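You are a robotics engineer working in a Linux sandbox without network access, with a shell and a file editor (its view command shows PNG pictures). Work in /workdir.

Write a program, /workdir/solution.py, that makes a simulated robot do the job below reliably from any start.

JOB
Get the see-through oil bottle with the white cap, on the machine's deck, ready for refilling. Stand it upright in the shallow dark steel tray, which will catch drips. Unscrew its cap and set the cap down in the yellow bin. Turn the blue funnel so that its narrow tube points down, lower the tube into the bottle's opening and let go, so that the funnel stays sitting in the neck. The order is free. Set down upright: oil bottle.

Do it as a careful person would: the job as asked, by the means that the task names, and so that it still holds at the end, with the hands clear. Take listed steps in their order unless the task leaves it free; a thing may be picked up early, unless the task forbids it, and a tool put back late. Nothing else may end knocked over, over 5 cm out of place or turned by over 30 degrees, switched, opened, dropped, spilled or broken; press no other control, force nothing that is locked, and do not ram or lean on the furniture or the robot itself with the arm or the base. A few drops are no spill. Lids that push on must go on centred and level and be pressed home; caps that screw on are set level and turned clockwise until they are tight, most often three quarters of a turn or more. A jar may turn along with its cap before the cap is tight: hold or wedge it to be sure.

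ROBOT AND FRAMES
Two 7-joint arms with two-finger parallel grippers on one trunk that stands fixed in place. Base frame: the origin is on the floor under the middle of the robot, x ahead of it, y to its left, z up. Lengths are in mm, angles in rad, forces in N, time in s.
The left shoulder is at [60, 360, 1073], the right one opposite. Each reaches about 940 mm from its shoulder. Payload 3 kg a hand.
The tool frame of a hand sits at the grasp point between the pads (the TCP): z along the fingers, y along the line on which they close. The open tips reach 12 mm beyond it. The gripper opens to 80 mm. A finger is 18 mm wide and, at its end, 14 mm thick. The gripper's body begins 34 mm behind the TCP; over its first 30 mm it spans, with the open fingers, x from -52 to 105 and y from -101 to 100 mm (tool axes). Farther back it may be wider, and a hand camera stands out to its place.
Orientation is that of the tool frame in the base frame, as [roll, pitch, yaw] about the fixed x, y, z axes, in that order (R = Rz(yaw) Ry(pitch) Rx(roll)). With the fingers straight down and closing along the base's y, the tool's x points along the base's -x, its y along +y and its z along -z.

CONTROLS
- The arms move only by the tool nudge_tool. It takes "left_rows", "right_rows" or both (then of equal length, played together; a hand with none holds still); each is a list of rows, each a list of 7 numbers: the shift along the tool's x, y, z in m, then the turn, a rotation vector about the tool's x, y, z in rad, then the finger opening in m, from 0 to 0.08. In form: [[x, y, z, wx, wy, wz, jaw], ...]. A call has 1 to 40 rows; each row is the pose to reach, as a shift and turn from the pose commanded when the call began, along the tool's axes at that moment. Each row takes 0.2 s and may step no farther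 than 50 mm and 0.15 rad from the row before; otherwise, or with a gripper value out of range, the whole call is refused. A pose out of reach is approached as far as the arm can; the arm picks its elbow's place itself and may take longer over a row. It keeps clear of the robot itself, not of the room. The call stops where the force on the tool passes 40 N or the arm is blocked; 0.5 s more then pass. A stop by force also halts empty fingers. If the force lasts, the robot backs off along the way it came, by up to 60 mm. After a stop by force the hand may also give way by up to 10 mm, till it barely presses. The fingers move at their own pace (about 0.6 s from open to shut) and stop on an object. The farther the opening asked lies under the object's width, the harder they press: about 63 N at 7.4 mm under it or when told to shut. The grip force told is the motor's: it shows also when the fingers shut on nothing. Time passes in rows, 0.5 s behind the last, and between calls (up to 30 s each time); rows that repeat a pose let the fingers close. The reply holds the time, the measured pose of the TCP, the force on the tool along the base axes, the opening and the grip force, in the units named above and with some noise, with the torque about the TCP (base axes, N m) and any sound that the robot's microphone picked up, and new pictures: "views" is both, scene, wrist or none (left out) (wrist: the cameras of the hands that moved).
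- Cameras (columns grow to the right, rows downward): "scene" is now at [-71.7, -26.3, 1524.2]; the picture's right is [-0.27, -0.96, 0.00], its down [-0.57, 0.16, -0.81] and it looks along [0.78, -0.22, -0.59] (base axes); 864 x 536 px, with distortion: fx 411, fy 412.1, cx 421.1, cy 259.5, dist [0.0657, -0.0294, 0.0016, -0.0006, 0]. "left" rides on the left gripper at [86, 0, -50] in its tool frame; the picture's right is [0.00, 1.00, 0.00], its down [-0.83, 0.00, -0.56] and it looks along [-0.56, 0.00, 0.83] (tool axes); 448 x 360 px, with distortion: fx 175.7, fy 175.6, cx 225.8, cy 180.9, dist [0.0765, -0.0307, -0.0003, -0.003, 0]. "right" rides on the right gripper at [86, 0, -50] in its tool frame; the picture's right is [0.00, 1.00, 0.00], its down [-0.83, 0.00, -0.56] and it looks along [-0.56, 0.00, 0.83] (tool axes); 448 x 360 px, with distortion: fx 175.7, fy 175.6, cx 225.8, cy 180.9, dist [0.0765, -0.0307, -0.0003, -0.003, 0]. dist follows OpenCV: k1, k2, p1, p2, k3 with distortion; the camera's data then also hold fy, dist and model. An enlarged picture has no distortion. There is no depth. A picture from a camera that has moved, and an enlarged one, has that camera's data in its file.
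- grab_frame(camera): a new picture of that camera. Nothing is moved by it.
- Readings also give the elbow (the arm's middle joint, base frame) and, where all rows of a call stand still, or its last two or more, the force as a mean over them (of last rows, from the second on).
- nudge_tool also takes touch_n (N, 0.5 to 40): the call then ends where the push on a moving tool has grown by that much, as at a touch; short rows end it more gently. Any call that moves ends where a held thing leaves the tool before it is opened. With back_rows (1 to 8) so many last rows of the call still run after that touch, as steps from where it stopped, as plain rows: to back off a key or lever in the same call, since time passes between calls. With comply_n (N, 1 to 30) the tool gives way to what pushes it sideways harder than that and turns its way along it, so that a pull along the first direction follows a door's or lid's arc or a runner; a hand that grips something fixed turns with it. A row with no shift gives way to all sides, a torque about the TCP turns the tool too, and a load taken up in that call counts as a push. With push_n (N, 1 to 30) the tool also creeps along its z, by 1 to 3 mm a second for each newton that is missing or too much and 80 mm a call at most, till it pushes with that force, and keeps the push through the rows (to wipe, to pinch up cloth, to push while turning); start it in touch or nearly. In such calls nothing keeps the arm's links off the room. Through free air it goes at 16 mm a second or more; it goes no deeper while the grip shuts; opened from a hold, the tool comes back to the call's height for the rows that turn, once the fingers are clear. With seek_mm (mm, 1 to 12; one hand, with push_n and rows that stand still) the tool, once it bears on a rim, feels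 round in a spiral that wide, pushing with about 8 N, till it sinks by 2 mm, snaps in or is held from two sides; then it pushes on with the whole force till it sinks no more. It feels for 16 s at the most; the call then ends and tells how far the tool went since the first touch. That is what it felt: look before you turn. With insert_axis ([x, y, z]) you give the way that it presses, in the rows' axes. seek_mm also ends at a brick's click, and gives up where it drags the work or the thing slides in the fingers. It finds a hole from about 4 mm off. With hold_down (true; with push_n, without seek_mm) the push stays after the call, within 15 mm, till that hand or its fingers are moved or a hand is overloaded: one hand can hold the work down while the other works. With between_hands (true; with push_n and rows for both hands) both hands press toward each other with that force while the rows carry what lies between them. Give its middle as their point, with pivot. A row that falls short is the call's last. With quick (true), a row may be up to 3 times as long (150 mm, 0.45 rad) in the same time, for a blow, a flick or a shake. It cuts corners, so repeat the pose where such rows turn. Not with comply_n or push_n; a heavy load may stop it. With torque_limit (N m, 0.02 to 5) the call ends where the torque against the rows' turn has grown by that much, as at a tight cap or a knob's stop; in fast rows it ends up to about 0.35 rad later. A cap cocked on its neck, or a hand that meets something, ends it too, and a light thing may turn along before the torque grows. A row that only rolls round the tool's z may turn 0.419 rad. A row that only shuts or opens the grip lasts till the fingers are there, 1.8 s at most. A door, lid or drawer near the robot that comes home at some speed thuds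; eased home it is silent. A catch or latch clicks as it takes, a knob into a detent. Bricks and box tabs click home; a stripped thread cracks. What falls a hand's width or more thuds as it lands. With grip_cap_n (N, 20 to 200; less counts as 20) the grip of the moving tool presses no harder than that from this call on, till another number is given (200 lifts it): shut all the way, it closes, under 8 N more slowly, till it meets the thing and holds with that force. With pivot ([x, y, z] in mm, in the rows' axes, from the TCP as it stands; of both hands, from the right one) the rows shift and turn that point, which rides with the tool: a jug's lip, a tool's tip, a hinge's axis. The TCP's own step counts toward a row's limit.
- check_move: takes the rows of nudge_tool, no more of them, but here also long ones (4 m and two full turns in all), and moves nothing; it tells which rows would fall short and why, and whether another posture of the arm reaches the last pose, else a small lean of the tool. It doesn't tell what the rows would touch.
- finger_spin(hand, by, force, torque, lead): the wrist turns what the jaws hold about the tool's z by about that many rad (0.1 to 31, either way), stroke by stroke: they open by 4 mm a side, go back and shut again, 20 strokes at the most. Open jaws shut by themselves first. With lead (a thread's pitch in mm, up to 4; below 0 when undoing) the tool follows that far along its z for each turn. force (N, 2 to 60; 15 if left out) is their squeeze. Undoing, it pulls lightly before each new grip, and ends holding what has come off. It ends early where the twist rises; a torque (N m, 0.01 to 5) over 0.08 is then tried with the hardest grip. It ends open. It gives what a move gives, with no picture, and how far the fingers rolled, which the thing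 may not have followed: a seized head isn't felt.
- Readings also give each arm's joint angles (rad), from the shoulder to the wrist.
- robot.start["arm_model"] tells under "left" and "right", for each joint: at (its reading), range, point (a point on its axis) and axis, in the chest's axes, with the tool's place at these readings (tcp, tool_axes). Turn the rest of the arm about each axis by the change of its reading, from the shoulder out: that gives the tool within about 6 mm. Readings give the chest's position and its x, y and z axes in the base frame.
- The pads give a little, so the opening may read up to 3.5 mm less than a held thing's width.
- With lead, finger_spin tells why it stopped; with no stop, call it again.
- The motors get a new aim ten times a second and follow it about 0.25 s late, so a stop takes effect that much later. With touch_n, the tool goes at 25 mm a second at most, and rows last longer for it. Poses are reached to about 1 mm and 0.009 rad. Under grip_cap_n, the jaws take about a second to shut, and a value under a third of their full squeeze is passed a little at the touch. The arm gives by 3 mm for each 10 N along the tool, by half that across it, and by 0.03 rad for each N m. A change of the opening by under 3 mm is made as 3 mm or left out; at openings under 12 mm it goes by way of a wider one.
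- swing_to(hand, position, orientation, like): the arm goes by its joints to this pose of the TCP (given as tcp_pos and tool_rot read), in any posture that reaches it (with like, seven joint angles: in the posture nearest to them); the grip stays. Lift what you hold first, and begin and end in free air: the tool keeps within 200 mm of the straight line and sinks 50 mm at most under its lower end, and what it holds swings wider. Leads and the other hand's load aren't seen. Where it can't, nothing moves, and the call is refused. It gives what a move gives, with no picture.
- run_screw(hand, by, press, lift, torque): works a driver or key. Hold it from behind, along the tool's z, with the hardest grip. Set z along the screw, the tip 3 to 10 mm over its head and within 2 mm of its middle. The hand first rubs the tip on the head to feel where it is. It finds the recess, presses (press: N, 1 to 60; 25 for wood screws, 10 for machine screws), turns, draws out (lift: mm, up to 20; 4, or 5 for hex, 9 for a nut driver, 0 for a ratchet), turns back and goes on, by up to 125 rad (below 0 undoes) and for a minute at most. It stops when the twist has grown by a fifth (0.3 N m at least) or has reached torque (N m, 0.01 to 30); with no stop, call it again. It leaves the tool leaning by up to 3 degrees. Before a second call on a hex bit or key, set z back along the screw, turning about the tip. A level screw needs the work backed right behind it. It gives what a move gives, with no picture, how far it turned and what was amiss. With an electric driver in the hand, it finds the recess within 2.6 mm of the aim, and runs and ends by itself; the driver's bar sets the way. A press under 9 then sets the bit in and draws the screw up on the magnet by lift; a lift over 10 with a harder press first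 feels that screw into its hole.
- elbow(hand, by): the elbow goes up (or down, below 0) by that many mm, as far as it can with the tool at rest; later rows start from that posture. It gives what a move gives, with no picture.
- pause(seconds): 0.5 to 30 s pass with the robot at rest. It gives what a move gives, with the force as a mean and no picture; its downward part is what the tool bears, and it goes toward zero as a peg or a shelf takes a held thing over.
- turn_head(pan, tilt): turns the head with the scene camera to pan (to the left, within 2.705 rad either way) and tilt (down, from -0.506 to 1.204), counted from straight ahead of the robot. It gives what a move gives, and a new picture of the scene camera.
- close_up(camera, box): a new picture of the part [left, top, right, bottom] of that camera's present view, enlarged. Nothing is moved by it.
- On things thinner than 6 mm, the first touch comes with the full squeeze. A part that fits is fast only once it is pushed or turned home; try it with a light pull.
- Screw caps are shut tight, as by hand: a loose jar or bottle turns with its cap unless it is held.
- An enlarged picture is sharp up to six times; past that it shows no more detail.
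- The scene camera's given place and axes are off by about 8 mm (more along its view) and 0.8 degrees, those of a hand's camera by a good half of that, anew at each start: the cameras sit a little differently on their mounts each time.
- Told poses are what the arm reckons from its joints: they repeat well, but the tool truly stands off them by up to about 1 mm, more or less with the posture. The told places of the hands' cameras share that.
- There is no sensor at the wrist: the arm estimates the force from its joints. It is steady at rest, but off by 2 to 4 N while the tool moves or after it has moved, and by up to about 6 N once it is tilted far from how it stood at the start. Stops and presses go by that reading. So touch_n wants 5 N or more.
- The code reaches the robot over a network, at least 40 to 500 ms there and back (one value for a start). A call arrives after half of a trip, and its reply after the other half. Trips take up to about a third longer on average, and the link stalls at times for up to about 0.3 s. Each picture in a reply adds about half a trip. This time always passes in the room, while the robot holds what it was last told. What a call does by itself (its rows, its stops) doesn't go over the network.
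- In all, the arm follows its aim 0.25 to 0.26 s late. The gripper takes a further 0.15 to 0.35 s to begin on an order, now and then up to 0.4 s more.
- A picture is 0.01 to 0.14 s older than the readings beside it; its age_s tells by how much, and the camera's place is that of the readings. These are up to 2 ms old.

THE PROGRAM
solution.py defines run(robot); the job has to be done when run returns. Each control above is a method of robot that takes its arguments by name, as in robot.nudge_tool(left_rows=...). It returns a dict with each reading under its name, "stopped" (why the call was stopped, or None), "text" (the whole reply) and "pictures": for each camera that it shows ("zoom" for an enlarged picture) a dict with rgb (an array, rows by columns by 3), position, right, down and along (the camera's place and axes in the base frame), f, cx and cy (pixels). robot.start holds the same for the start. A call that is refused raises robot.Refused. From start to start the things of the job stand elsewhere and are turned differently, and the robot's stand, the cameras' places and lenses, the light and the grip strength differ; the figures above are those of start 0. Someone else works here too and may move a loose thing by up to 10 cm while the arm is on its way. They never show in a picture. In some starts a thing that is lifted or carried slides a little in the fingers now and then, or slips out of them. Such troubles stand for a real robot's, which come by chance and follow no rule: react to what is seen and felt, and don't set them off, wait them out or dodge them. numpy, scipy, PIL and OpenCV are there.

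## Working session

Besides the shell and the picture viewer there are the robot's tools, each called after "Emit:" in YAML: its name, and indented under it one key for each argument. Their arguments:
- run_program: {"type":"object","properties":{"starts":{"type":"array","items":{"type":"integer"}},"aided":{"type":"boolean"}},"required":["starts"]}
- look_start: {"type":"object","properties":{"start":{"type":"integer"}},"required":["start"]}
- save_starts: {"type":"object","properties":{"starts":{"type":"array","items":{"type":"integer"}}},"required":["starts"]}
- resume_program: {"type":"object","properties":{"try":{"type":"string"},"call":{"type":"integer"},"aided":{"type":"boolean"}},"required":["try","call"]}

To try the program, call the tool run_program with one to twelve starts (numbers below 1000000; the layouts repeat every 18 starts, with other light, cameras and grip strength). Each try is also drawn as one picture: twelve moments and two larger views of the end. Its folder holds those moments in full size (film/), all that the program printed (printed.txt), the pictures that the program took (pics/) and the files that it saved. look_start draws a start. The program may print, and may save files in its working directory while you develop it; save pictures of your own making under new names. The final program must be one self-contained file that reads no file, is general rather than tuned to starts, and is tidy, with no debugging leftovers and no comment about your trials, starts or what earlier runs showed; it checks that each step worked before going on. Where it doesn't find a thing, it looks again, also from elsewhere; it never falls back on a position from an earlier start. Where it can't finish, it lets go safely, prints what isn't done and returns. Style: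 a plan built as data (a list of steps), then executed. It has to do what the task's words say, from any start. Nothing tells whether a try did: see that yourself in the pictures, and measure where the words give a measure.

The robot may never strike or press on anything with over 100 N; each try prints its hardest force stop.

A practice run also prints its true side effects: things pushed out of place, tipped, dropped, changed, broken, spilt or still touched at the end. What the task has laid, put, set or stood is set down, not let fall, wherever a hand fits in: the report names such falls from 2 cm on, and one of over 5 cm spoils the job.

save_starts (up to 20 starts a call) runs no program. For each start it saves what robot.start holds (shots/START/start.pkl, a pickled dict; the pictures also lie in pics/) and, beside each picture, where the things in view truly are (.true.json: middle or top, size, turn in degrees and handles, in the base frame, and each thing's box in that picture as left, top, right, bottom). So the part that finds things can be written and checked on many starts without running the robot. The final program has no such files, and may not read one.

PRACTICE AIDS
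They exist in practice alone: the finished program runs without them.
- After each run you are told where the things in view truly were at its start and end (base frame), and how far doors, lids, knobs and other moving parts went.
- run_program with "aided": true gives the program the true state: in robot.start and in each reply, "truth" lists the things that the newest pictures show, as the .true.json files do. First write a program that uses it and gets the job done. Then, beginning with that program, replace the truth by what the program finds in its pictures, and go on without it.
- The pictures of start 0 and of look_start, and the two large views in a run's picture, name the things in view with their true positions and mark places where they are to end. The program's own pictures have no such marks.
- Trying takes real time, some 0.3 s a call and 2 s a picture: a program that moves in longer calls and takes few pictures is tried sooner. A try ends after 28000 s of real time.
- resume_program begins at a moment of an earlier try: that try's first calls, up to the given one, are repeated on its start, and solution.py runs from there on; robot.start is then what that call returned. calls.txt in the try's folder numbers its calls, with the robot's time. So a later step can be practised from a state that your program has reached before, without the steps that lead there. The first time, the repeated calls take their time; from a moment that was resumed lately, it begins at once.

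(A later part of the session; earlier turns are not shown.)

View /workdir/runs/027_start201/film.png

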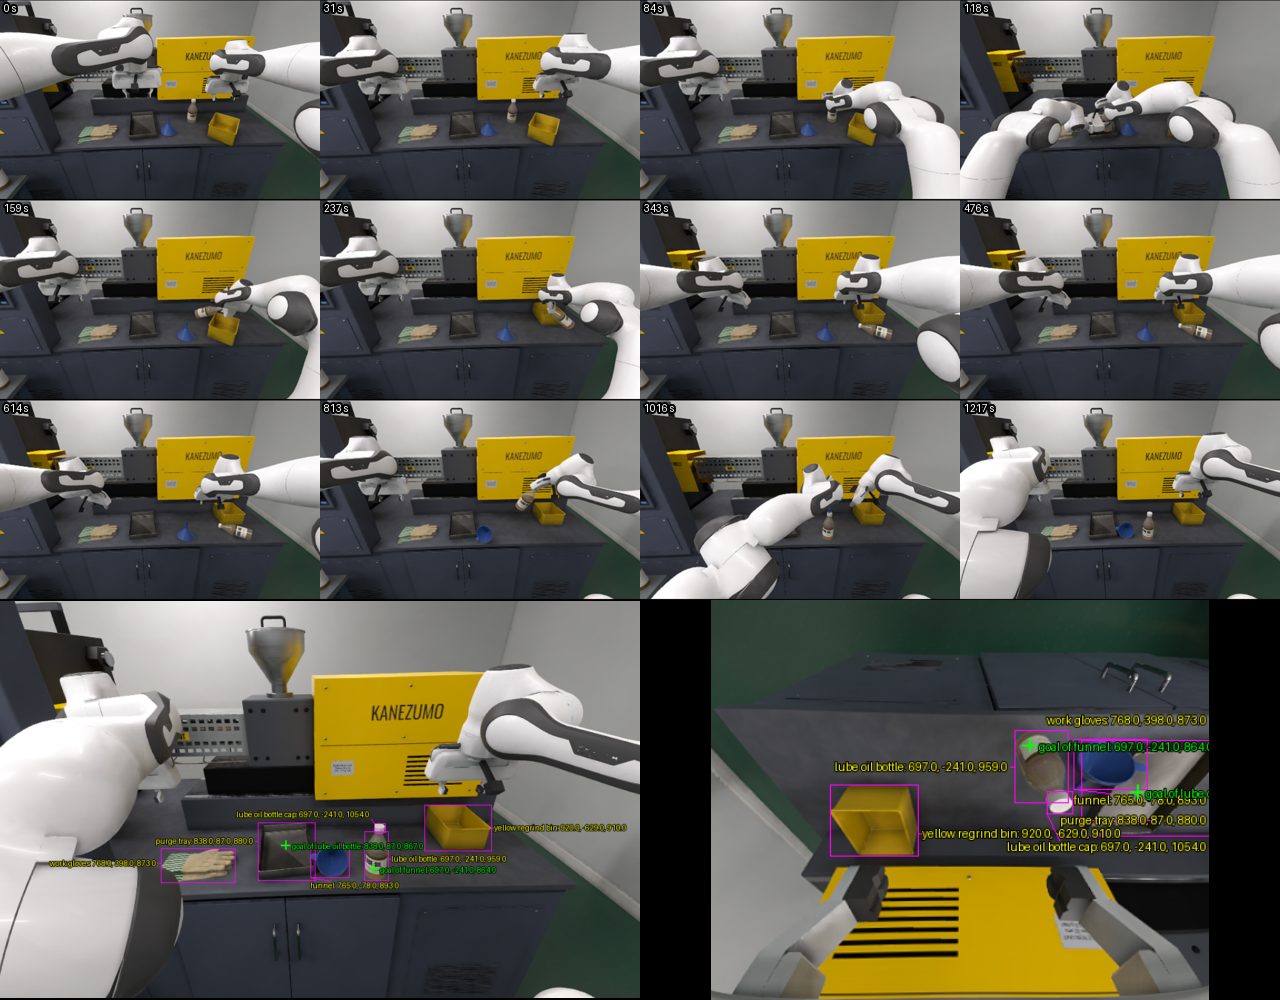

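```bash
cd /workdir; ls; wc -l src/*; cat mk.sh; cat src/e_job.py
```

```text
dev
mk.sh
pics
runs
shots
solution.py
src
src_old
src_v2
start0
   45 src/a_head.py
  156 src/b_geo.py
  267 src/c_arm.py
  222 src/d1_engine.py
  126 src/d2_sight.py
   51 src/d_truth.py
  554 src/e_job.py
   77 src/z_log.py
 1498 total
#!/bin/bash
cd /workdir
cat src/a_head.py src/b_geo.py src/c_arm.py src/d1_engine.py src/d2_sight.py src/e_job.py > solution.py
if [ "$1" = dev ]; then cat src/z_log.py >> solution.py; else sed -i '/^ *note(/d' solution.py; fi
python3 -B -c "import solution" && wc -l solution.py
# ---------------------------------------------------------------- grasps
# Each generator yields grasps, the handiest first, with the poses that the hand must reach from there.

def handiest(arm, grasps, count):
    handy = Pose([0, 0, 0], pointing(arm.heading_to(grasps[0].p), 45))
    return sorted(grasps, key=lambda grasp: handy.angle(grasp) + max(0.0, grasp.z[2]))[:count]


def across(thing, height, spin, pitch, roll=180):
    """A grasp across the axis of a round thing."""
    return thing @ Pose([0, 0, height], pointing(spin, pitch, roll)).backed(2)


def axis_grasps(arm, thing, height):
    pitches = (45, 30) if upright(thing) else (45, 30, 15, 0, -15)
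    angles = product(range(0, 360, 15), pitches, (180,) if upright(thing) else (180, 0))
    return handiest(arm, [across(thing, height, *angle) for angle in angles], 20 if upright(thing) else 120)


def top_grasps(arm, bottle):
    for grasp in axis_grasps(arm, bottle, TOP_GRIP):
        onward = [arm.lifted(grasp, 1130)]
        if not upright(bottle):
            onward.append(standing_tool(arm, grasp.inverse() @ bottle, bottle.p * [0.9, 0.9, 0] + (DECK + 55) * UP))
        yield grasp, onward


def body_grasps(arm, bottle):
    for heading in (-70, -60, -80, -50, -90):
        yield Pose(bottle([0, 0, 92]), pointing(heading, 3, 0)).backed(8), []


def cap_grasps(arm, cap):
    headings = range(0, 360, 15) if upright(cap) else heading_of(cap.z) + np.arange(0, 360, 90)
    middle = cap.p + 8 * upright(cap) * UP
    grasps = [Pose(middle, pointing(*angle)) for angle in product(headings, (90, 75, 65, 50, 40), (180, 0))]
    for grasp in handiest(arm, grasps, 150):
        yield grasp, [arm.lifted(grasp, 1000)]


def tube_grasps(arm, funnel):
    for grasp in axis_grasps(arm, funnel, 100 if upright(funnel) else 90):
        yield grasp, [arm.lifted(grasp, 1100)]


def rim_grasps(arm, funnel):
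    """Grasps with the fingers astride the cone's wall, away from the tab."""
    grasps = []
    for around, flip in product(range(45, 316, 15), (-1, 1)):
        out = funnel.R @ yawed(around)[:, 0]
        inward = funnel.z * math.cos(CONE) - out * math.sin(CONE)
        grasps.append(Pose(funnel.p + 56 * out + 12 * inward, axes(inward, flip * np.cross(funnel.z, out))))
    for grasp in sorted(grasps, key=lambda pose: pose.z @ [-0.3, 0.8, 0.5])[:20]:
        seated = seated_tool(grasp.inverse() @ funnel, arm.things["bottle"])
        yield grasp, [seated.raised(90), seated]


def standing_tool(arm, inhand, spot):
    """The tool's pose with the bottle that it holds standing at a spot."""
    return Pose(spot, yawed(arm.heading_to(spot) - heading_of(inhand.R[2]))) @ inhand.inverse()


def seated_tool(inhand, bottle):
    """The left tool's pose with the funnel that it holds sitting in the bottle's neck."""
    funnel = in_neck(bottle)
    return Pose(funnel.p, yawed(-45 - heading_of(funnel.R @ inhand.R[2])) @ funnel.R) @ inhand.inverse()


def standoff(grasp):
    return grasp.backed(75).raised(20 * max(0.0, -grasp.z[2]))


# A way to take a thing: the grasps, the opening on the way in, and the widths that show a good hold.
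Grip = namedtuple("Grip", "thing grasps jaw widths")
BOTTLE_BY_TOP = Grip("bottle", top_grasps, 56, (24, 37))
BOTTLE_BY_BODY = Grip("bottle", body_grasps, 80, (64, 76))
LOOSE_CAP = Grip("cap", cap_grasps, 52, (10, 37))
FUNNEL_BY_TUBE = Grip("funnel", tube_grasps, 44, (10, 21))
FUNNEL_BY_RIM = Grip("funnel", rim_grasps, 36, (EMPTY_WIDTH, 8))


# ---------------------------------------------------------------- the job

# Where the hands go to look over the deck: the side, the tool's place, its heading and its pitch.
VIEWS = [("right", (690, -400, 1250), 0, 86), ("right", (690, -130, 1250), 0, 86), ("left", (690, 170, 1250), 0, 86),
         ("right", (800, -480, 1180), -20, 90), ("right", (790, -230, 1180), 20, 90), ("left", (790, 60, 1200), -20, 90),
         ("right", (620, -330, 1180), 0, 70), ("left", (620, 300, 1180), -30, 70)]

# Strokes that turn the cap, for near and far bottles: the pitch, and the first and last heading from straight ahead.
STROKES = [(45, -18, 36), (45, -21, 27), (38, -15, 21), (30, -9, 15), (20, -6, 18)]


class Job:
    """The steps of the job and the checks that go with them."""

    def __init__(self, robot):
        self.link = Link(robot)
        self.things = {}
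        self.left, self.right = (Arm(self.link, side, self.things) for side in ("left", "right"))
        self.left.other, self.right.other = self.right, self.left
        self.arms = self.right, self.left
        self.sight = Sight(self.link, self.things)
        self.uncalibrated = list(self.arms)
        self.tight = self.capped = True
        self.in_vain = []       # tool poses that were tried without success

    def holder(self, name):
        return next((arm for arm in self.arms if arm.load == name), None)

    def rests(self, name):
        return self.sight.knows(name) and not self.holder(name)

    def inside(self, name, box, margin):
        return self.rests(name) and outside_box(box, self.things[box].inverse()(self.things[name].p)) < -margin

    def untried(self, pose):
        return all(pose.distance(other) > 20 or pose.angle(other) > 0.2 for other in self.in_vain)

    def park(self, arm):
        """Take a hand out of the way; a load stays over the deck."""
        side = -400 * arm.chain.inward
        if arm.load:
            arm.try_go(Pose([self.things["machine"].p[0] - 250, side, 1230], arm.pose.R))
        else:
            arm.go(Pose([560, side, 1250], pointing(0, 80)))

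    # ------------------------------------------------------------ looking

    def view(self, *arms):
        return [self.sight.picture(arm) for arm in arms]

    def survey(self, *names):
        """Find those of the things that are not known, from more and more places."""
        missing, pictures = [name for name in names if not self.sight.knows(name)], []
        for count, (side, place, heading, pitch) in enumerate(VIEWS, 1):
            arm = getattr(self, side)
            if missing and arm.load in (None, "cap") and arm.try_go(Pose(place, pointing(heading, pitch))):
                pictures += self.view(arm)
                if "machine" in missing and self.sight.find(pictures[-1:], "machine"):
                    missing.remove("machine")
                if count >= 3 and "machine" not in missing:
                    missing = [name for name in missing if not self.sight.find(pictures[-3:], name)]
        if missing:
            raise Trouble("cannot find the " + " or the ".join(missing))

    def look(self, arm, name):
        """Bring a thing's pose up to date with a hand's camera; tell how far it was off."""
        before, holder = self.things[name], self.holder(name)
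        if holder:
            seen = self.sight.track(self.view(*{arm, holder}), name, holder.pose)
            holder.hold(name)
        else:
            seen = self.sight.check(self.view(arm), name)
        if not seen:
            raise Trouble(f"the {name} is not to be seen")
        after = self.things[name]
        return before.distance(after) + 150 * abs(np.cross(before.x, after.x)[2]) * (name in BOXES)

    def watch(self, arm, point, views):
        """Aim a hand's camera at a point, from the first distance, slope, heading and roll that it can."""
        for distance, slope, heading, roll in views:
            camera = Pose(point, pointing(heading, slope, roll) @ yawed(90)).backed(distance)
            path = arm.route(camera @ arm.mount.inverse())
            if path:
                arm.play(path)
                return True
        return False

    def calibrate(self):
        """Hold the fingers in front of the plain housing, to learn how the cameras sit."""
        self.park(self.left)
        self.survey("machine")
        places = {self.right: [(0, 0), (100, 0), (200, -15)], self.left: [(300, -30), (270, -25), (330, -35)]}
        for arm in list(self.uncalibrated):
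            for aside, heading in places[arm]:
                R, camera = pointing(heading, 45), self.things["machine"]([-320, aside, 310])
                tool = Pose(np.minimum(camera, [670, np.inf, np.inf]) - R @ arm.mount.p, R)
                if arm.try_go(tool) and self.sight.calibrate(arm):
                    self.uncalibrated.remove(arm)
                    break
            self.park(arm)
        self.sight.doubted.add("machine")

    def calibrated(self):
        return not self.uncalibrated

    # ------------------------------------------------------------ taking and leaving

    def choose(self, arm, grip):
        """The first grasp that the hand can get to and go on from, roomy ones before tight ones."""
        options = [option for option in grip.grasps(arm, self.things[grip.thing]) if self.untried(option[0])]
        ways_in = [through([standoff(grasp), grasp.backed(40), grasp], 15) for grasp, _ in options]
        rooms = [arm.clearance(way_in, jaw=grip.jaw, ignore=[grip.thing]) for way_in in ways_in]
        for least, slack in ((8, 0.3), (1, 0.1)):
            for (grasp, onward), room in zip(options, rooms):
                if room > least and arm.route(standoff(grasp), [grasp, *onward], gap=least + 5, slack=slack):
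                    return grasp, onward
        return None

    def reach(self, arm, grip):
        """Bring the open fingers round a thing, looking on the way in case it has been moved."""
        def as_seen(grasp):
            self.look(arm, grip.thing)
            grasps = [pose for pose, _ in grip.grasps(arm, self.things[grip.thing])]
            return min(grasps, key=lambda pose: grasp.distance(pose) + 200 * grasp.angle(pose))

        arm.jaw = grip.jaw
        for _ in range(4):
            choice = self.choose(arm, grip)
            if not choice:
                raise Trouble(f"the {arm.side} hand has no room to grip the {grip.thing}")
            planned, onward = choice
            self.in_vain.append(planned)
            arm.go(standoff(planned), [planned, *onward])
            grasp = as_seen(planned)
            if grasp.distance(planned) < 15 and grasp.angle(planned) < 0.2:
                arm.move(grasp.backed(40), step=12, touch=12)
                arm.feel(grasp, step=5, touch=9)
                if arm.pose.distance(as_seen(grasp)) < 6:
                    return
                arm.move(grasp.backed(40), standoff(grasp), step=10)
        raise Trouble(f"the {arm.side} hand cannot get to the {grip.thing}")

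    def take(self, arm, grip):
        self.reach(arm, grip)
        if not grip.widths[0] < arm.grip(0) < grip.widths[1]:
            raise Trouble(f"the {arm.side} hand has missed the {grip.thing}")
        self.in_vain.pop()

    def lift(self, arm, grip):
        self.take(arm, grip)
        arm.hold(grip.thing)
        arm.lift()

    def pick_up(self, grip):
        """Get a thing into the right hand. If only the left can reach it, that one brings it nearer."""
        if self.right.load != grip.thing:
            if not self.choose(self.right, grip):
                self.park(self.right)
                self.lift(self.left, grip)
                self.put_down(self.left)
                self.park(self.left)
            self.lift(self.right, grip)

    def put_down(self, arm):
        """Set a hand's load down on a free part of the deck, in a way in which it can rest."""
        name, outline = arm.load, arm.inhand(skin(arm.load))
        others = [(other, pose) for other, pose in self.things.items() if other not in ("machine", name)]
        spots = np.array(list(product(self.things["machine"].p[0] - [250, 190], range(-450, 51, 50), [DECK])))
        room = np.min([gaps(other, pose, spots).clip(max=120) for other, pose in others], axis=0)
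        taken = sum(outside_box(box, pose.inverse()(spots)) < 0 for box, pose in others if box in BOXES)
        turns = list(product((0, -30, 30, -60, 60), (45, 30, 60, 75, 90, 15, 0), (180, 0, 135, 225, 90, 270)))
        for spot in spots[np.argsort(0.1 * abs(spots[:, 1] + 100) - room + 200 * taken)[:5]]:
            for aside, pitch, roll in turns:
                R = pointing(arm.heading_to(spot) + aside, pitch, roll)
                tilt = math.degrees(math.acos(np.clip(R[2] @ arm.inhand.z, -1, 1)))
                points = outline @ R.T
                goal = Pose(spot - [*points.mean(0)[:2], points[:, 2].min()], R)
                if (any(low <= tilt <= high for low, high in RESTING_TILTS[name])
                        and arm.clearance([goal.raised(3)], jaw=48) > 2 and arm.try_go(goal.raised(50), [goal])):
                    arm.set_down(goal, 12)
                    arm.release(48)
                    arm.withdraw()
                    self.sight.doubted.add(name)
                    return self.survey(name)
        raise Trouble(f"there is no place to put the {name} down")

    # ------------------------------------------------------------ the bottle

    def work_spot(self):
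        """Where in the tray both hands can work on the bottle, clear of the funnel."""
        tray = self.things["tray"]
        spots = tray(list(product(np.linspace(-45, 45, 7), np.linspace(-95, 95, 13), [BOX_FLOOR])))
        reach = np.linalg.norm((spots - self.right.chain.shoulder)[:, :2], axis=1)
        crowd = gaps("funnel", self.things["funnel"], spots) if "funnel" in self.things else np.inf
        cost = np.linalg.norm(spots - tray.p, axis=1) + 5 * np.maximum(0, reach - 840) + 2 * np.maximum(0, 90 - crowd)
        return spots[cost.argmin()]

    def stand_bottle(self):
        arm = self.right
        self.park(self.left)
        self.pick_up(BOTTLE_BY_TOP)
        for _ in range(4):
            goal = standing_tool(arm, arm.inhand, self.work_spot())
            arm.go(goal.raised(55), [goal], step=25)
            self.look(arm, "bottle")
            if self.look(self.left, "tray") < 12 and self.things["bottle"].z[2] > 0.995:
                break
        goal = standing_tool(arm, arm.inhand, self.work_spot())
        arm.move(goal.raised(55), step=15)
        arm.set_down(goal, 8)
        arm.release(46)
        self.look(arm, "bottle")
        arm.move(arm.pose.backed(40), step=10)

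    def bottle_stands(self):
        """Whether it stands in the tray and, while the cap is tight, where both hands can work on it."""
        return (self.inside("bottle", "tray", 30) and upright(self.things["bottle"])
                and not (self.tight and np.linalg.norm(self.things["bottle"].p - self.work_spot()) > 45))

    def cap_stroke(self):
        """Poses that swing the right hand anticlockwise round the cap, as far as it can."""
        arm, bottle = self.right, Pose(self.things["bottle"].p)
        for pitch, first, last in STROKES:
            headings = arm.heading_to(bottle.p) + np.arange(first, last + 1, 6)
            stroke = [across(bottle, TOP_GRIP, heading, pitch) for heading in headings]
            if (arm.clearance(stroke, jaw=46, ignore=["bottle"]) > -4
                    and arm.chain.follow(arm.joints, through([arm.pose, *stroke, stroke[-1].raised(22)]))):
                return stroke
        raise Trouble("the right hand has no room to turn the cap")

    def unscrew_cap(self):
        """The left hand holds the bottle. After each stroke the right one tries whether the cap lifts."""
        left, right = self.left, self.right
        if right.pose.distance(self.things["bottle"].raised(TOP_GRIP)) > 50 or right.pose.z[2] > -0.4:
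            self.reach(right, BOTTLE_BY_TOP)
            right.move(right.pose.backed(40), step=10)
        self.take(left, BOTTLE_BY_BODY)
        self.look(right, "bottle")
        stroke = self.cap_stroke()
        right.jaw = 46
        right.move(stroke[0].backed(40), stroke[0], step=10)
        for _ in range(120 // (len(stroke) - 1)):
            if not 28 < right.grip(0) < 37:
                raise Trouble("the right hand has missed the cap")
            self.tight = False
            right.play(stroke[1:] + stroke[-1:], firm=True)
            apart = right.pose.p[2] - left.pose.p[2]
            right.play([stroke[-1].raised(7)] * 3, firm=True)
            if right.pose.p[2] - left.pose.p[2] - apart > 4.5:
                break
            right.play(stroke[-1:], firm=True)
            right.grip(46)
            right.move(*stroke[::-1])
        else:
            raise Trouble("the cap does not come off")
        self.capped = False
        self.sight.looks["bottle"] = OPEN_BOTTLE
        self.things["cap"] = self.things["bottle"].raised(CAP_HEIGHT + 9)
        right.hold("cap")
        right.move(stroke[-1].raised(22), step=5, firm=True)
        right.move(right.lifted(right.pose, 1130))
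        left.grip(80)
        left.move(standoff(left.pose), step=10)
        self.look(left, "bottle")
        self.park(left)

    def cap_off(self):
        return not self.capped

    # ------------------------------------------------------------ the cap

    def bin_poses(self):
        """Tool poses in the bin's frame that bring the cap near its floor, the lowest first."""
        arm, box = self.right, self.things["bin"]
        points = np.vstack([hand_points(40), hand_points(50)[len(GRIPPER_BODY):], arm.inhand(rings(CAP))])
        places = np.array(list(product(range(-72, 73, 6), range(-54, 55, 6), [0])), np.float32)
        face = self.things["machine"].p[0] + HOUSING_X
        ahead, found = arm.heading_to(box.p), []
        for aside, lean, dip in product(range(-105, 106, 15), range(-20, 51, 10), range(-30, 31, 10)):
            R = pointing(ahead + aside, 90 - lean) @ turn([math.radians(dip), 0, 0])
            near = places[arm.chain.spans(box(places + [0, 0, 130]), R)
                          & (box(places)[:, 0] + (points @ R[0]).max() < face - 10)]
            if len(near):
                R = box.R.T @ R
                local = (points @ R.T).astype(np.float32)
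                local = local[local[:, 2] < 90]
                over_wall = abs(outside_box("bin", near[:, None] + local) + 3) < 8
                heights = (np.where(over_wall, BOXES["bin"][2] + 3, BOX_FLOOR + 3) - local[:, 2]).max(1)
                best = (heights + 0.01 * np.linalg.norm(near, axis=1)).argmin()
                pose = Pose(near[best] + heights[best] * UP, R)
                found.append((pose(arm.inhand.p)[2] + 0.02 * abs(aside), pose))
        return [pose for _, pose in sorted(found, key=lambda entry: entry[0])]

    def go_over_bin(self):
        """Take the cap over the bin; give the poses, in the bin's frame, just above it and down in it."""
        arm, box = self.right, self.things["bin"]
        for low in self.bin_poses()[:80]:
            high = low.raised(115 - low(hand_points(40))[:, 2].min())
            way_in = [box @ high, box @ low]
            entry = arm.lifted(way_in[0], way_in[0].p[2] + 30)
            if self.untried(way_in[1]) and arm.clearance(way_in, ignore=["bin"]) > 6 and arm.route(entry, way_in, slack=0.1):
                self.in_vain.append(way_in[1])
                arm.go(entry, way_in)
                return high, low
        raise Trouble("the right hand cannot reach into the bin")

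    def look_in_bin(self):
        """Tell whether the cap is to be seen from above the bin."""
        rolls = (180, 150, 210, 120, 240, 90, 270, 60, 300)
        for distance in (140, 200):
            views = product([distance], (90, 80, 70), (0, -45, 45), rolls)
            if self.watch(self.right, self.things["bin"].raised(100).p, views):
                pictures = self.view(self.right)
                if self.sight.check(pictures, "bin") and self.sight.find_in(pictures, "cap", "bin"):
                    return True
        return False

    def bin_cap(self):
        arm = self.right
        if not self.sight.knows("cap") and self.look_in_bin():
            return
        self.survey("cap")
        self.pick_up(LOOSE_CAP)
        for _ in range(4):
            high, low = self.go_over_bin()
            box = self.things["bin"]
            if self.look(arm, "bin") < 8 and abs(heading_of(box.R.T @ self.things["bin"].x)) < 90:
                break
        else:
            raise Trouble("the bin is not where it seemed to be")
        entry, high, low = arm.pose, self.things["bin"] @ high, self.things["bin"] @ low
        arm.move(high)
        arm.set_down(low, 15, beyond=0)
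        arm.release(arm.width + 14)
        arm.move(high, entry, step=15)
        self.sight.doubted.add("cap")
        self.look_in_bin()

    def cap_in_bin(self):
        return self.inside("cap", "bin", 10)

    # ------------------------------------------------------------ the funnel

    def offers(self):
        """Poses of the right hand that turn the funnel's mouth up, where the left can take it from above."""
        x = min(self.things["machine"].p[0] - 200, 780)
        handy, inhand = Pose([0, 0, 0], pointing(60, 15, 0)), self.right.inhand
        for mouth, heading in (((x, -120, 1150), -120), ((x - 50, -150, 1200), -135),
                               ((x - 50, -60, 1230), -120), ((x, -200, 1130), -105)):
            tools = [Pose(mouth, pointing(heading, 30, spin)) @ inhand.inverse() for spin in range(0, 360, 15)]
            for tool in sorted(tools, key=handy.angle)[:14]:
                grasp, _ = next(rim_grasps(self.left, tool @ inhand))
                if grasp.z[2] < -0.3 and self.left.chain.spans(standoff(grasp).p, grasp.R):
                    yield tool

    def turn_funnel(self):
        """Take the funnel by its tube, turn it over and pass it to the left hand."""
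        left, right = self.left, self.right
        if not right.load and not upright(self.things["funnel"]) and self.choose(left, FUNNEL_BY_RIM):
            return self.lift(left, FUNNEL_BY_RIM)
        self.pick_up(FUNNEL_BY_TUBE)
        offer = next((pose for pose in self.offers() if self.untried(pose) and right.try_go(pose)), None)
        if not offer:
            raise Trouble("the right hand cannot turn the funnel")
        self.in_vain.append(offer)
        self.look(right, "funnel")
        self.take(left, FUNNEL_BY_RIM)
        self.in_vain.clear()
        left.hold("funnel")
        right.release(44)
        right.move(right.pose.backed(70))

    def funnel_turned(self):
        return self.left.load == "funnel" or self.funnel_sits()

    def seat_funnel(self):
        """Line the tube up with the neck under both cameras, lower it by feel and let go."""
        left, right = self.left, self.right
        self.look(left, "funnel")
        seated = seated_tool(left.inhand, self.things["bottle"])
        if left.clearance([seated.raised(90)]) < 15:
            self.park(right)
        left.go(seated.raised(90), [seated])
        neck = self.things["bottle"].raised(NECK_HEIGHT).p
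        self.watch(right, neck, product((260, 330), (30, 40), (60, 75, 45, 30), (0, 180)))
        for _ in range(5):
            pictures = self.view(left, right)
            if not (self.sight.check(pictures, "bottle") and self.sight.track(pictures, "funnel", left.pose)):
                raise Trouble("the bottle and the funnel are not both to be seen")
            left.hold("funnel")
            seated = seated_tool(left.inhand, self.things["bottle"])
            if left.pose.distance(seated.raised(75)) < 2.5 and left.pose.angle(seated) < 0.03:
                break
            left.move(seated.raised(75), step=15)
        left.set_down(seated, 10)
        pads = left.pose
        left.release(60)
        left.move(pads.backed(70), step=10)
        if not self.sight.track(self.view(left, right), "funnel", pads):
            self.sight.doubted.add("funnel")

    def funnel_sits(self):
        if not (self.rests("funnel") and "bottle" in self.things):
            return False
        funnel, neck = self.things["funnel"], self.things["bottle"].raised(NECK_HEIGHT)
        return funnel.z[2] < -0.9 and np.linalg.norm(funnel([0, 0, FUNNEL_SEAT]) - neck.p) < 12

    # ------------------------------------------------------------ hands off

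    def free_hands(self, keep=()):
        for arm in self.arms:
            if arm.load and arm.load not in keep:
                self.put_down(arm)

    def step_back(self):
        """Draw the hands back. Those that carry nothing open first."""
        for arm in self.arms:
            if not arm.load:
                arm.release(min(80, max(44, arm.width + 14)))
                if arm.clearance([arm.pose]) < 25:
                    arm.withdraw()
        for arm in self.arms:
            self.park(arm)

    def hands_clear(self):
        return all(not arm.load and arm.clearance([arm.pose]) > 100 for arm in self.arms)


# ---------------------------------------------------------------- the plan

# A step's aim, what to do, the check that it is done, the things to be known, those that may be in hand,
# and the check that has to hold before.
Step = namedtuple("Step", "aim do done needs holds after", defaults=((), (), None))
PLAN = [
    Step("calibrate the hand cameras", Job.calibrate, Job.calibrated),
    Step("stand the bottle in the tray", Job.stand_bottle, Job.bottle_stands,
         ("machine", "tray", "bin", "bottle", "funnel"), ("bottle",)),
    Step("unscrew the cap", Job.unscrew_cap, Job.cap_off, ("bottle",), (), Job.bottle_stands),
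    Step("set the cap down in the bin", Job.bin_cap, Job.cap_in_bin, ("bin",), ("cap",), Job.cap_off),
    Step("turn the funnel over", Job.turn_funnel, Job.funnel_turned, ("bottle", "funnel"), ("funnel",), Job.cap_off),
    Step("seat the funnel in the neck", Job.seat_funnel, Job.funnel_sits, ("bottle",), ("funnel",), Job.funnel_turned),
    Step("clear the hands", Job.step_back, Job.hands_clear),
]
ATTEMPTS = 5


def attempt(job, step):
    """Try a step once; after trouble, draw back so that the next try starts afresh."""
    try:
        note("== " + step.aim)
        job.survey(*step.needs)
        if not step.done(job):
            job.free_hands(keep=step.holds)
            step.do(job)
    except Trouble as trouble:
        print(f"While trying to {step.aim}: {trouble}.")
        note("TROUBLE", trouble)
        with suppress(Trouble):
            job.step_back()


def run(robot):
    """Work on the first step that is due and not done, till none is left or its attempts are used up."""
    job, attempts = Job(robot), Counter()
    while True:
        due = [step for step in PLAN if attempts[step] < ATTEMPTS and not step.done(job)
               and (step.after is None or step.after(job))]
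        if not due:
            break
        attempts[due[0]] += 1
        attempt(job, due[0])
    undone = [step.aim for step in PLAN if not step.done(job)]
    print("Not done: " + "; ".join(undone) + "." if undone else "Done.")
```

```bash
cd /workdir; cat src/a_head.py src/b_geo.py src/c_arm.py
```

```text
"""Get the oil bottle ready for refilling.

The right hand stands the bottle in the tray, unscrews the cap while the left hand holds
the bottle, and sets the cap down in the bin. It then takes the funnel by its tube, turns
it over and passes it to the left hand, which lowers it into the neck by its rim.

Lengths are in mm. Headings, pitches and rolls are in degrees, all other angles in rad.
"""
import math
from collections import Counter, namedtuple
from contextlib import suppress
from itertools import product

import cv2
import numpy as np
from scipy.spatial import cKDTree
from scipy.spatial.transform import Rotation

UP = np.array([0.0, 0.0, 1.0])

# The machine. Its frame lies on the deck, under the middle of the yellow housing's front.
DECK = 860.0
HOUSING_WIDTH, HOUSING_LOW, HOUSING_HIGH = 682.0, 169.0, 642.0
HOUSING_X, RISER_X, DECK_EDGE_X = -13.0, 37.0, -333.0

# Round things as (radius, height) outlines; open boxes as length, width and height.
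BOTTLE = np.array([(36, 0), (36, 112), (14.5, 168), (17, 178), (17, 201)], float)
FUNNEL = np.array([(57.5, 0), (8.5, 70), (6, 125)], float)
CAP = np.array([(17, -8), (17, 8)], float)
OUTLINES = {"bottle": BOTTLE, "funnel": FUNNEL, "cap": CAP}
RESTING_TILTS = {"bottle": [(0, 8)], "funnel": [(0, 12), (100, 126)], "cap": [(0, 180)]}
BOXES = {"tray": (200.0, 300.0, 40.0), "bin": (200.0, 160.0, 100.0)}
BOX_FLOOR = 4.0
CAP_HEIGHT = 193.0      # of the cap's middle over the bottle's foot
TOP_GRIP = 198.0        # where the fingers take the cap on the bottle
NECK_HEIGHT = 198.0
FUNNEL_SEAT = 68.0      # from the funnel's mouth to where its cone bears on the neck
CONE = math.radians(35)
EMPTY_WIDTH = 1.0       # shut fingers that read less than this hold nothing


class Trouble(Exception):
    """A step cannot go on as planned."""


# ---------------------------------------------------------------- geometry

def unit(v):
    return np.asarray(v, float) / np.linalg.norm(v)


def turn(vector):
    """The rotation matrix of a rotation vector."""
    x, y, z = vector
    angle = math.sqrt(x * x + y * y + z * z) + 1e-12
    K = np.array([[0, -z, y], [z, 0, -x], [-y, x, 0]]) / angle
    return np.eye(3) + math.sin(angle) * K + (1 - math.cos(angle)) * K @ K


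def turn_vector(R):
    return Rotation.from_matrix(R).as_rotvec()


def yawed(degrees):
    return turn(UP * math.radians(degrees))


def axes(z, x):
    """The rotation with this z axis, and its x axis as near to x as can be."""
    z = unit(z)
    x = unit(x - z * (z @ x))
    return np.column_stack([x, np.cross(z, x), z])


def pointing(heading, pitch, roll=180):
    """Fingers along a heading, pitched down. The camera is on top at roll 0, below at 180."""
    return yawed(heading) @ turn([0, math.radians(90 + pitch), 0]) @ yawed(roll + 180)


def heading_of(v):
    return math.degrees(math.atan2(v[1], v[0]))


class Pose:
    """A place and a rotation."""

    def __init__(self, p, R=np.eye(3)):
        self.p, self.R = np.array(p, float), np.array(R, float)
        self.x, self.y, self.z = self.R.T

    def __call__(self, points):
        return np.asarray(points) @ self.R.T + self.p

    def __matmul__(self, other):
        return Pose(self(other.p), self.R @ other.R)

    def inverse(self):
        return Pose(-self.R.T @ self.p, self.R.T)

    def shifted(self, shift):
        return Pose(self.p + shift, self.R)

    def raised(self, height):
        return self.shifted(height * UP)

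    def backed(self, distance):
        return self.shifted(-distance * self.z)

    def distance(self, other):
        return float(np.linalg.norm(self.p - other.p))

    def angle(self, other):
        return float(np.linalg.norm(turn_vector(self.R.T @ other.R)))


def glide(a, b, step=35.0, long_way=False):
    """Poses on the straight line from a to b. The hand rolls the short or the long way."""
    axis = np.cross(a.z, b.z)
    swing = axis * math.atan2(np.linalg.norm(axis), a.z @ b.z) / (np.linalg.norm(axis) + 1e-12)
    roll = heading_of((turn(swing) @ a.R).T @ b.x)
    if long_way:
        roll -= math.copysign(360, roll)
    angle = math.hypot(np.linalg.norm(swing), math.radians(roll))
    count = max(1, math.ceil(a.distance(b) / step), math.ceil(angle / 0.12))
    return [Pose(a.p + t * (b.p - a.p), turn(t * swing) @ a.R @ yawed(t * roll))
            for t in np.arange(1, count + 1) / count]


def through(poses, step=35.0):
    return [pose for a, b in zip(poses, poses[1:]) for pose in glide(a, b, step)]


def block(*spans, pitch=12.0):
    """Points on the faces of a box, given its x, y and z spans."""
    ticks = [np.linspace(a, b, math.ceil(abs(b - a) / pitch) + 1) for a, b in spans]
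    points = np.array(list(product(*ticks)))
    return points[np.isclose(points[:, :, None], spans).any(axis=(1, 2))]


def rings(outline, count=16):
    """Points on the circles of a round thing."""
    angles = np.arange(count) * 2 * math.pi / count
    return np.array([(r * math.cos(a), r * math.sin(a), h) for r, h in outline for a in angles])


def skin(name):
    """Points all over a round thing."""
    radius, height = OUTLINES[name].T
    levels = np.union1d(height, np.arange(height[0], height[-1], 18))
    return rings(zip(np.interp(levels, height, radius), levels))


GRIPPER_BODY = np.vstack([
    block((-20, 20), (-90, 90), (-100, -34)),
    block((-16, 16), (-101, 101), (-104, -35)),
    block((-31, 31), (-31, 31), (-100, -85)),
    block((-25, 25), (-97, 97), (-143, -105)),
    block((-52, -30), (-16, 16), (-82, -47)),
    Pose([94, 0, -63], turn([0, -0.594, 0]))(block((-13, 13), (-13, 13), (-13, 13))),
    np.linspace([90, 0, -60], [25, 0, -97], 8)])
FINGER = np.vstack([block((-9, 9), (0, 14), (-7, 12)), block((-10, 10), (10, 26), (-34, -20))])


def hand_points(jaw):
    """Points on the hand, in the tool frame."""
    finger = FINGER + [0, jaw / 2, 0]
    return np.vstack([GRIPPER_BODY, finger, finger * [1, -1, 1]])


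def upright(pose):
    return pose.z[2] > 0.98


def in_neck(bottle):
    """The pose of the funnel when it sits in the bottle's neck."""
    return Pose(bottle.raised(NECK_HEIGHT + FUNNEL_SEAT).p, np.diag([1, -1, -1]))


def outside_box(name, points):
    """How far points in a box's frame lie outside its walls (below 0: inside)."""
    length, width, _ = BOXES[name]
    return np.maximum(abs(points[..., 0]) - length / 2, abs(points[..., 1]) - width / 2)


def gaps(name, pose, points):
    """About how far each point is from a thing."""
    local = pose.inverse()(points)
    x, y, z = local.T
    if name == "machine":
        deck = np.maximum(z, DECK_EDGE_X - x)
        return np.minimum.reduce([deck, RISER_X - x, np.maximum(HOUSING_X - x, HOUSING_LOW - z)])
    if name in BOXES:
        across, above = abs(outside_box(name, local)) - 4, z - BOXES[name][2]
    else:
        radius, height = OUTLINES[name].T
        across = 0.85 * (np.hypot(x, y) - np.interp(z, height, radius))
        above = np.maximum(z - height[-1], height[0] - z)
    corner = np.hypot(np.maximum(across, 0), np.maximum(above, 0))
    return corner + np.minimum(np.maximum(across, above), 0)


# ---------------------------------------------------------------- arms

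class Link:
    """The robot and its latest readings."""

    def __init__(self, robot):
        self.robot = robot
        self.readings = dict(robot.start)

    def call(self, control, **arguments):
        try:
            reply = getattr(self.robot, control)(**arguments)
        except self.robot.Refused as refusal:
            raise Trouble(f"{control} was refused: {refusal}") from None
        self.readings.update(reply)
        return reply


class Chain:
    """The joints of one arm, to foresee where a path takes them."""

    ELBOW_STRAIGHT = 0.47

    def __init__(self, start, side):
        model = start["arm_model"][side]
        chest = Pose(start["chest position"], np.transpose(start["chest axes"]))
        self.zero = np.array(model["at"])
        self.low, self.high = np.transpose(model["range"])
        self.low[3] = self.ELBOW_STRAIGHT
        self.axes = [unit(chest.R @ axis) for axis in model["axis"]]
        self.points = chest(model["point"])
        self.tool = chest @ Pose(model["tcp"], axes(model["tool_axes"][2], np.array(model["tool_axes"][0])))
        self.shoulder = self.points[0]
        self.inward = 1 if side == "right" else -1

    def place(self, q):
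        """Each joint's axis and point, and the tool's pose."""
        p, R, joints = np.zeros(3), np.eye(3), []
        for axis, point, angle in zip(self.axes, self.points, q - self.zero):
            joints.append((R @ axis, R @ point + p))
            R = R @ turn(axis * angle)
            p = joints[-1][1] - R @ point
        return (*np.swapaxes(joints, 0, 1), Pose(p, R) @ self.tool)

    def follow(self, q, path):
        """The joint angles along a path, or None if it leaves the reach."""
        postures = []
        for goal in path:
            for _ in range(12):
                joint_axes, points, tool = self.place(q)
                error = np.r_[(goal.p - tool.p) / 300, turn_vector(goal.R @ tool.R.T)]
                if abs(error).max() < 0.002:
                    break
                J = np.c_[np.cross(joint_axes, tool.p - points) / 300, joint_axes].T
                change = J.T @ np.linalg.solve(J @ J.T + 0.001 * np.eye(6), error)
                q = np.clip(q + change * min(1, 0.3 / abs(change).max()), self.low, self.high)
            else:
                return None
            postures.append(q)
        return postures

    def spans(self, places, R):
        """Whether the arm is long enough to put the tool, so turned, at these places."""
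        wrist = places - 207 * R[:, 2] - self.shoulder
        along = wrist @ R[:, 2]
        return np.hypot(along, np.sqrt((wrist ** 2).sum(-1) - along ** 2) - 88) < 715

    def slack(self, postures):
        """The least angle left to a joint's end."""
        return float(np.minimum(postures - self.low, self.high - postures).min())

    def balls(self, q):
        """Centres and radii of balls that cover the forearm and wrist."""
        joint_axes, points, tool = self.place(q)
        elbow, wrist = points[3], points[5]
        plate = 80 * self.inward * joint_axes[5]
        forearm = wrist + 130 * joint_axes[4] * np.sign(joint_axes[4] @ (elbow - wrist))
        centres = [elbow, (elbow + forearm) / 2, forearm, wrist, wrist + plate, forearm + 0.7 * plate,
                   tool.backed(240).p, tool.backed(190).p, tool.backed(135).p]
        return np.array(centres), np.array([75, 65, 60, 55, 48, 48, 52, 50, 50])


class Arm:
    """One arm: its readings, its moves and the planning of its paths."""

    def __init__(self, link, side, things):
        self.link, self.side, self.things = link, side, things
        self.chain = Chain(link.readings, side)
        camera = link.readings["pictures"][side]
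        view = np.column_stack([camera["right"], camera["down"], camera["along"]])
        self.mount = self.pose.inverse() @ Pose(camera["position"], view)
        self.aim = self.pose
        self.jaw = min(80.0, self.width)
        self.other = None
        self.load = None        # the name of the held thing
        self.inhand = None      # its pose in the tool frame

    def reading(self, name):
        return np.array(self.link.readings[f"{self.side}_{name}"], float)

    @property
    def pose(self):
        return Pose(self.reading("tcp_pos"), Rotation.from_euler("xyz", self.reading("tool_rot")).as_matrix())

    @property
    def width(self):
        return float(self.reading("gripper_width"))

    @property
    def joints(self):
        return self.reading("joint angles")

    def heading_to(self, point):
        return heading_of(point - self.chain.shoulder)

    def hold(self, name):
        """Note that a thing now goes with the hand."""
        self.load, self.inhand = name, self.pose.inverse() @ self.things[name]

    def play(self, path, touch=None, firm=False):
        """Move through the poses; tell whether a touch ended the move.

        A firm move, in contact, counts from the pose last commanded, not the one measured.
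        """
        if not firm:
            self.aim = self.pose
        options = {"touch_n": touch} if touch else {}
        while path:
            back = self.aim.inverse()
            count = next((k for k, pose in enumerate(path[:40]) if self.aim.angle(pose) > 2.8), 40)
            part, path = path[:count], path[count:]
            rows = [[*(shift.p / 1000), *turn_vector(shift.R), self.jaw / 1000]
                    for shift in (back @ pose for pose in part)]
            reply = self.link.call("nudge_tool", **{f"{self.side}_rows": np.array(rows).tolist()}, **options)
            stop = reply["stopped"]
            if "out of reach" in reply["text"] and (self.pose.distance(part[-1]) > 4 or self.pose.angle(part[-1]) > 0.04):
                stop = stop or "its goal is out of reach"
            self.aim = self.pose if stop else part[-1]
            self.mind_load(lost="left the tool" in (stop or ""))
            if stop and "as much as was asked" in stop:
                return True
            if stop:
                raise Trouble(f"the {self.side} hand stopped: {stop}")
        return False

    def mind_load(self, lost):
        """Let the load's pose follow the hand, as long as the fingers are not empty."""
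        name = self.load
        if name and (lost or self.width < EMPTY_WIDTH):
            self.load = None
            del self.things[name]
            raise Trouble(f"the {name} has slipped out of the {self.side} hand")
        if name:
            self.things[name] = self.pose @ self.inhand

    def move(self, *goals, step=30.0, touch=None, firm=False):
        return self.play(through([self.aim if firm else self.pose, *goals], step), touch, firm)

    def feel(self, goal, step, touch):
        """Move on till something is in the way; a touch counts if it comes again at the same place."""
        last = None
        for _ in range(5):
            if not self.move(goal, step=step, touch=touch) or (last and self.pose.distance(last) < 1.5):
                return
            last = self.pose
            self.move(last.shifted(2 * unit(last.p - goal.p)))

    def set_down(self, goal, limit, beyond=8):
        """Lower the load till it rests. If that is not within the limit of the goal, rise again."""
        above = self.pose
        try:
            self.feel(goal.raised(-beyond), step=4, touch=6)
            if self.pose.distance(goal) > limit:
                raise Trouble(f"the {self.load} has caught on something")
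        except Trouble:
            self.move(above, step=8)
            raise

    def play_roomiest(self, ways):
        """Of the ways within reach, take the first of those that keep farthest from things."""
        def tightness(way):
            return sum(max(0.0, 10 - self.clearance([pose])) ** 2 for pose in way)

        ways = [way for way in ways if self.chain.follow(self.joints, way)]
        if ways:
            self.play(min(ways, key=tightness))

    def lift(self):
        """Take the load straight off its support, then on up."""
        self.move(self.pose.raised(10), step=5)
        shifts = [np.zeros(3), *rings([(30, 0), (60, 0)], 8)]
        self.play_roomiest([glide(self.pose, self.pose.raised(45).shifted(shift), 10) for shift in shifts])

    def withdraw(self):
        """Take the empty fingers back and up from a thing."""
        start = self.pose
        self.play_roomiest([through([start, start.backed(back), start.backed(back).raised(rise)], 10)
                            for back, rise in ((75, 10), (45, 50), (20, 80), (0, 90))])

    def grip(self, jaw):
        """Set the opening and wait for the fingers."""
        self.jaw = jaw
        self.play([self.aim] * 4, firm=True)
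        return self.width

    def release(self, jaw):
        """Open by degrees, as a thin wall may cling to a pad for a while."""
        self.load = None
        for opening in np.arange(jaw, min(jaw - 1, self.width + 6), -12)[::-1]:
            self.grip(opening)

    def clearance(self, path, postures=(), jaw=None, ignore=()):
        """The least gap that the hand, its load and the arm leave to the things and the other arm."""
        points = hand_points(max(self.width, self.jaw) if jaw is None else jaw)
        if self.load:
            points = np.vstack([points, self.inhand(skin(self.load))])
        points = np.vstack([pose(points) for pose in path])
        radii = np.zeros(len(points))
        for q in postures:
            centres, sizes = self.chain.balls(q)
            points, radii = np.vstack([points, centres]), np.r_[radii, sizes - 8]
        found = [gaps(name, pose, points) for name, pose in self.things.items() if name not in (self.load, *ignore)]
        hand = cKDTree(self.other.pose(hand_points(self.other.width)))
        found.append(hand.query(points, distance_upper_bound=130)[0] - 10)
        for centre, size in zip(*self.other.chain.balls(self.other.joints)):
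            found.append(np.linalg.norm(points - centre, axis=1) - size - 5)
        return float((np.min(found, axis=0) - radii).min())

    def route(self, goal, then=(), gap=15.0, slack=0.2, step=35.0):
        """A clear path to the goal from which the joints can go on through further poses."""
        start, joints = self.pose, self.joints
        at_goal = self.clearance([goal])
        if at_goal < 4 or not all(self.chain.spans(pose.p, pose.R) for pose in (goal, *then)):
            return None
        gap = min(gap, self.clearance([start]) - 1, at_goal - 1)
        slack = min(slack, self.chain.slack(joints) - 0.02)
        arm_gap = min(gap, 5, self.clearance([start], [joints]) - 1)
        for level, long_way in product((0, 1130, 1200, 1270), (False, True)):
            first, last = (self.lifted(pose, level) for pose in (start, goal))
            path = glide(first, last, step, long_way)
            if level:
                path = glide(start, first, step) + path + glide(last, goal, step)
            if self.clearance(through([start, *path], 14)) < gap:
                continue
            postures = self.chain.follow(joints, path + through([goal, *then]))
            if postures and self.chain.slack(postures) >= slack and self.clearance([goal], postures[::2]) >= arm_gap:
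                return path
        return None

    def lifted(self, pose, level):
        """The pose raised to a level, and drawn in where that would stretch the arm."""
        rise = max(0.0, level - pose.p[2])
        out = (pose.p - self.chain.shoulder) * [1, 1, 0]
        return pose.raised(rise).shifted(-unit(out) * (0.35 * rise if np.linalg.norm(out) > 800 else 0))

    def try_go(self, goal, then=(), step=35.0):
        """Move to the goal by a clear path; tell whether there was one."""
        path = self.route(goal, then, step=step) or self.route(goal, then, gap=6, slack=0.05, step=step)
        if path:
            self.play(path)
        return bool(path)

    def go(self, goal, then=(), step=35.0):
        if not self.try_go(goal, then, step):
            raise Trouble(f"the {self.side} hand finds no clear way")
```

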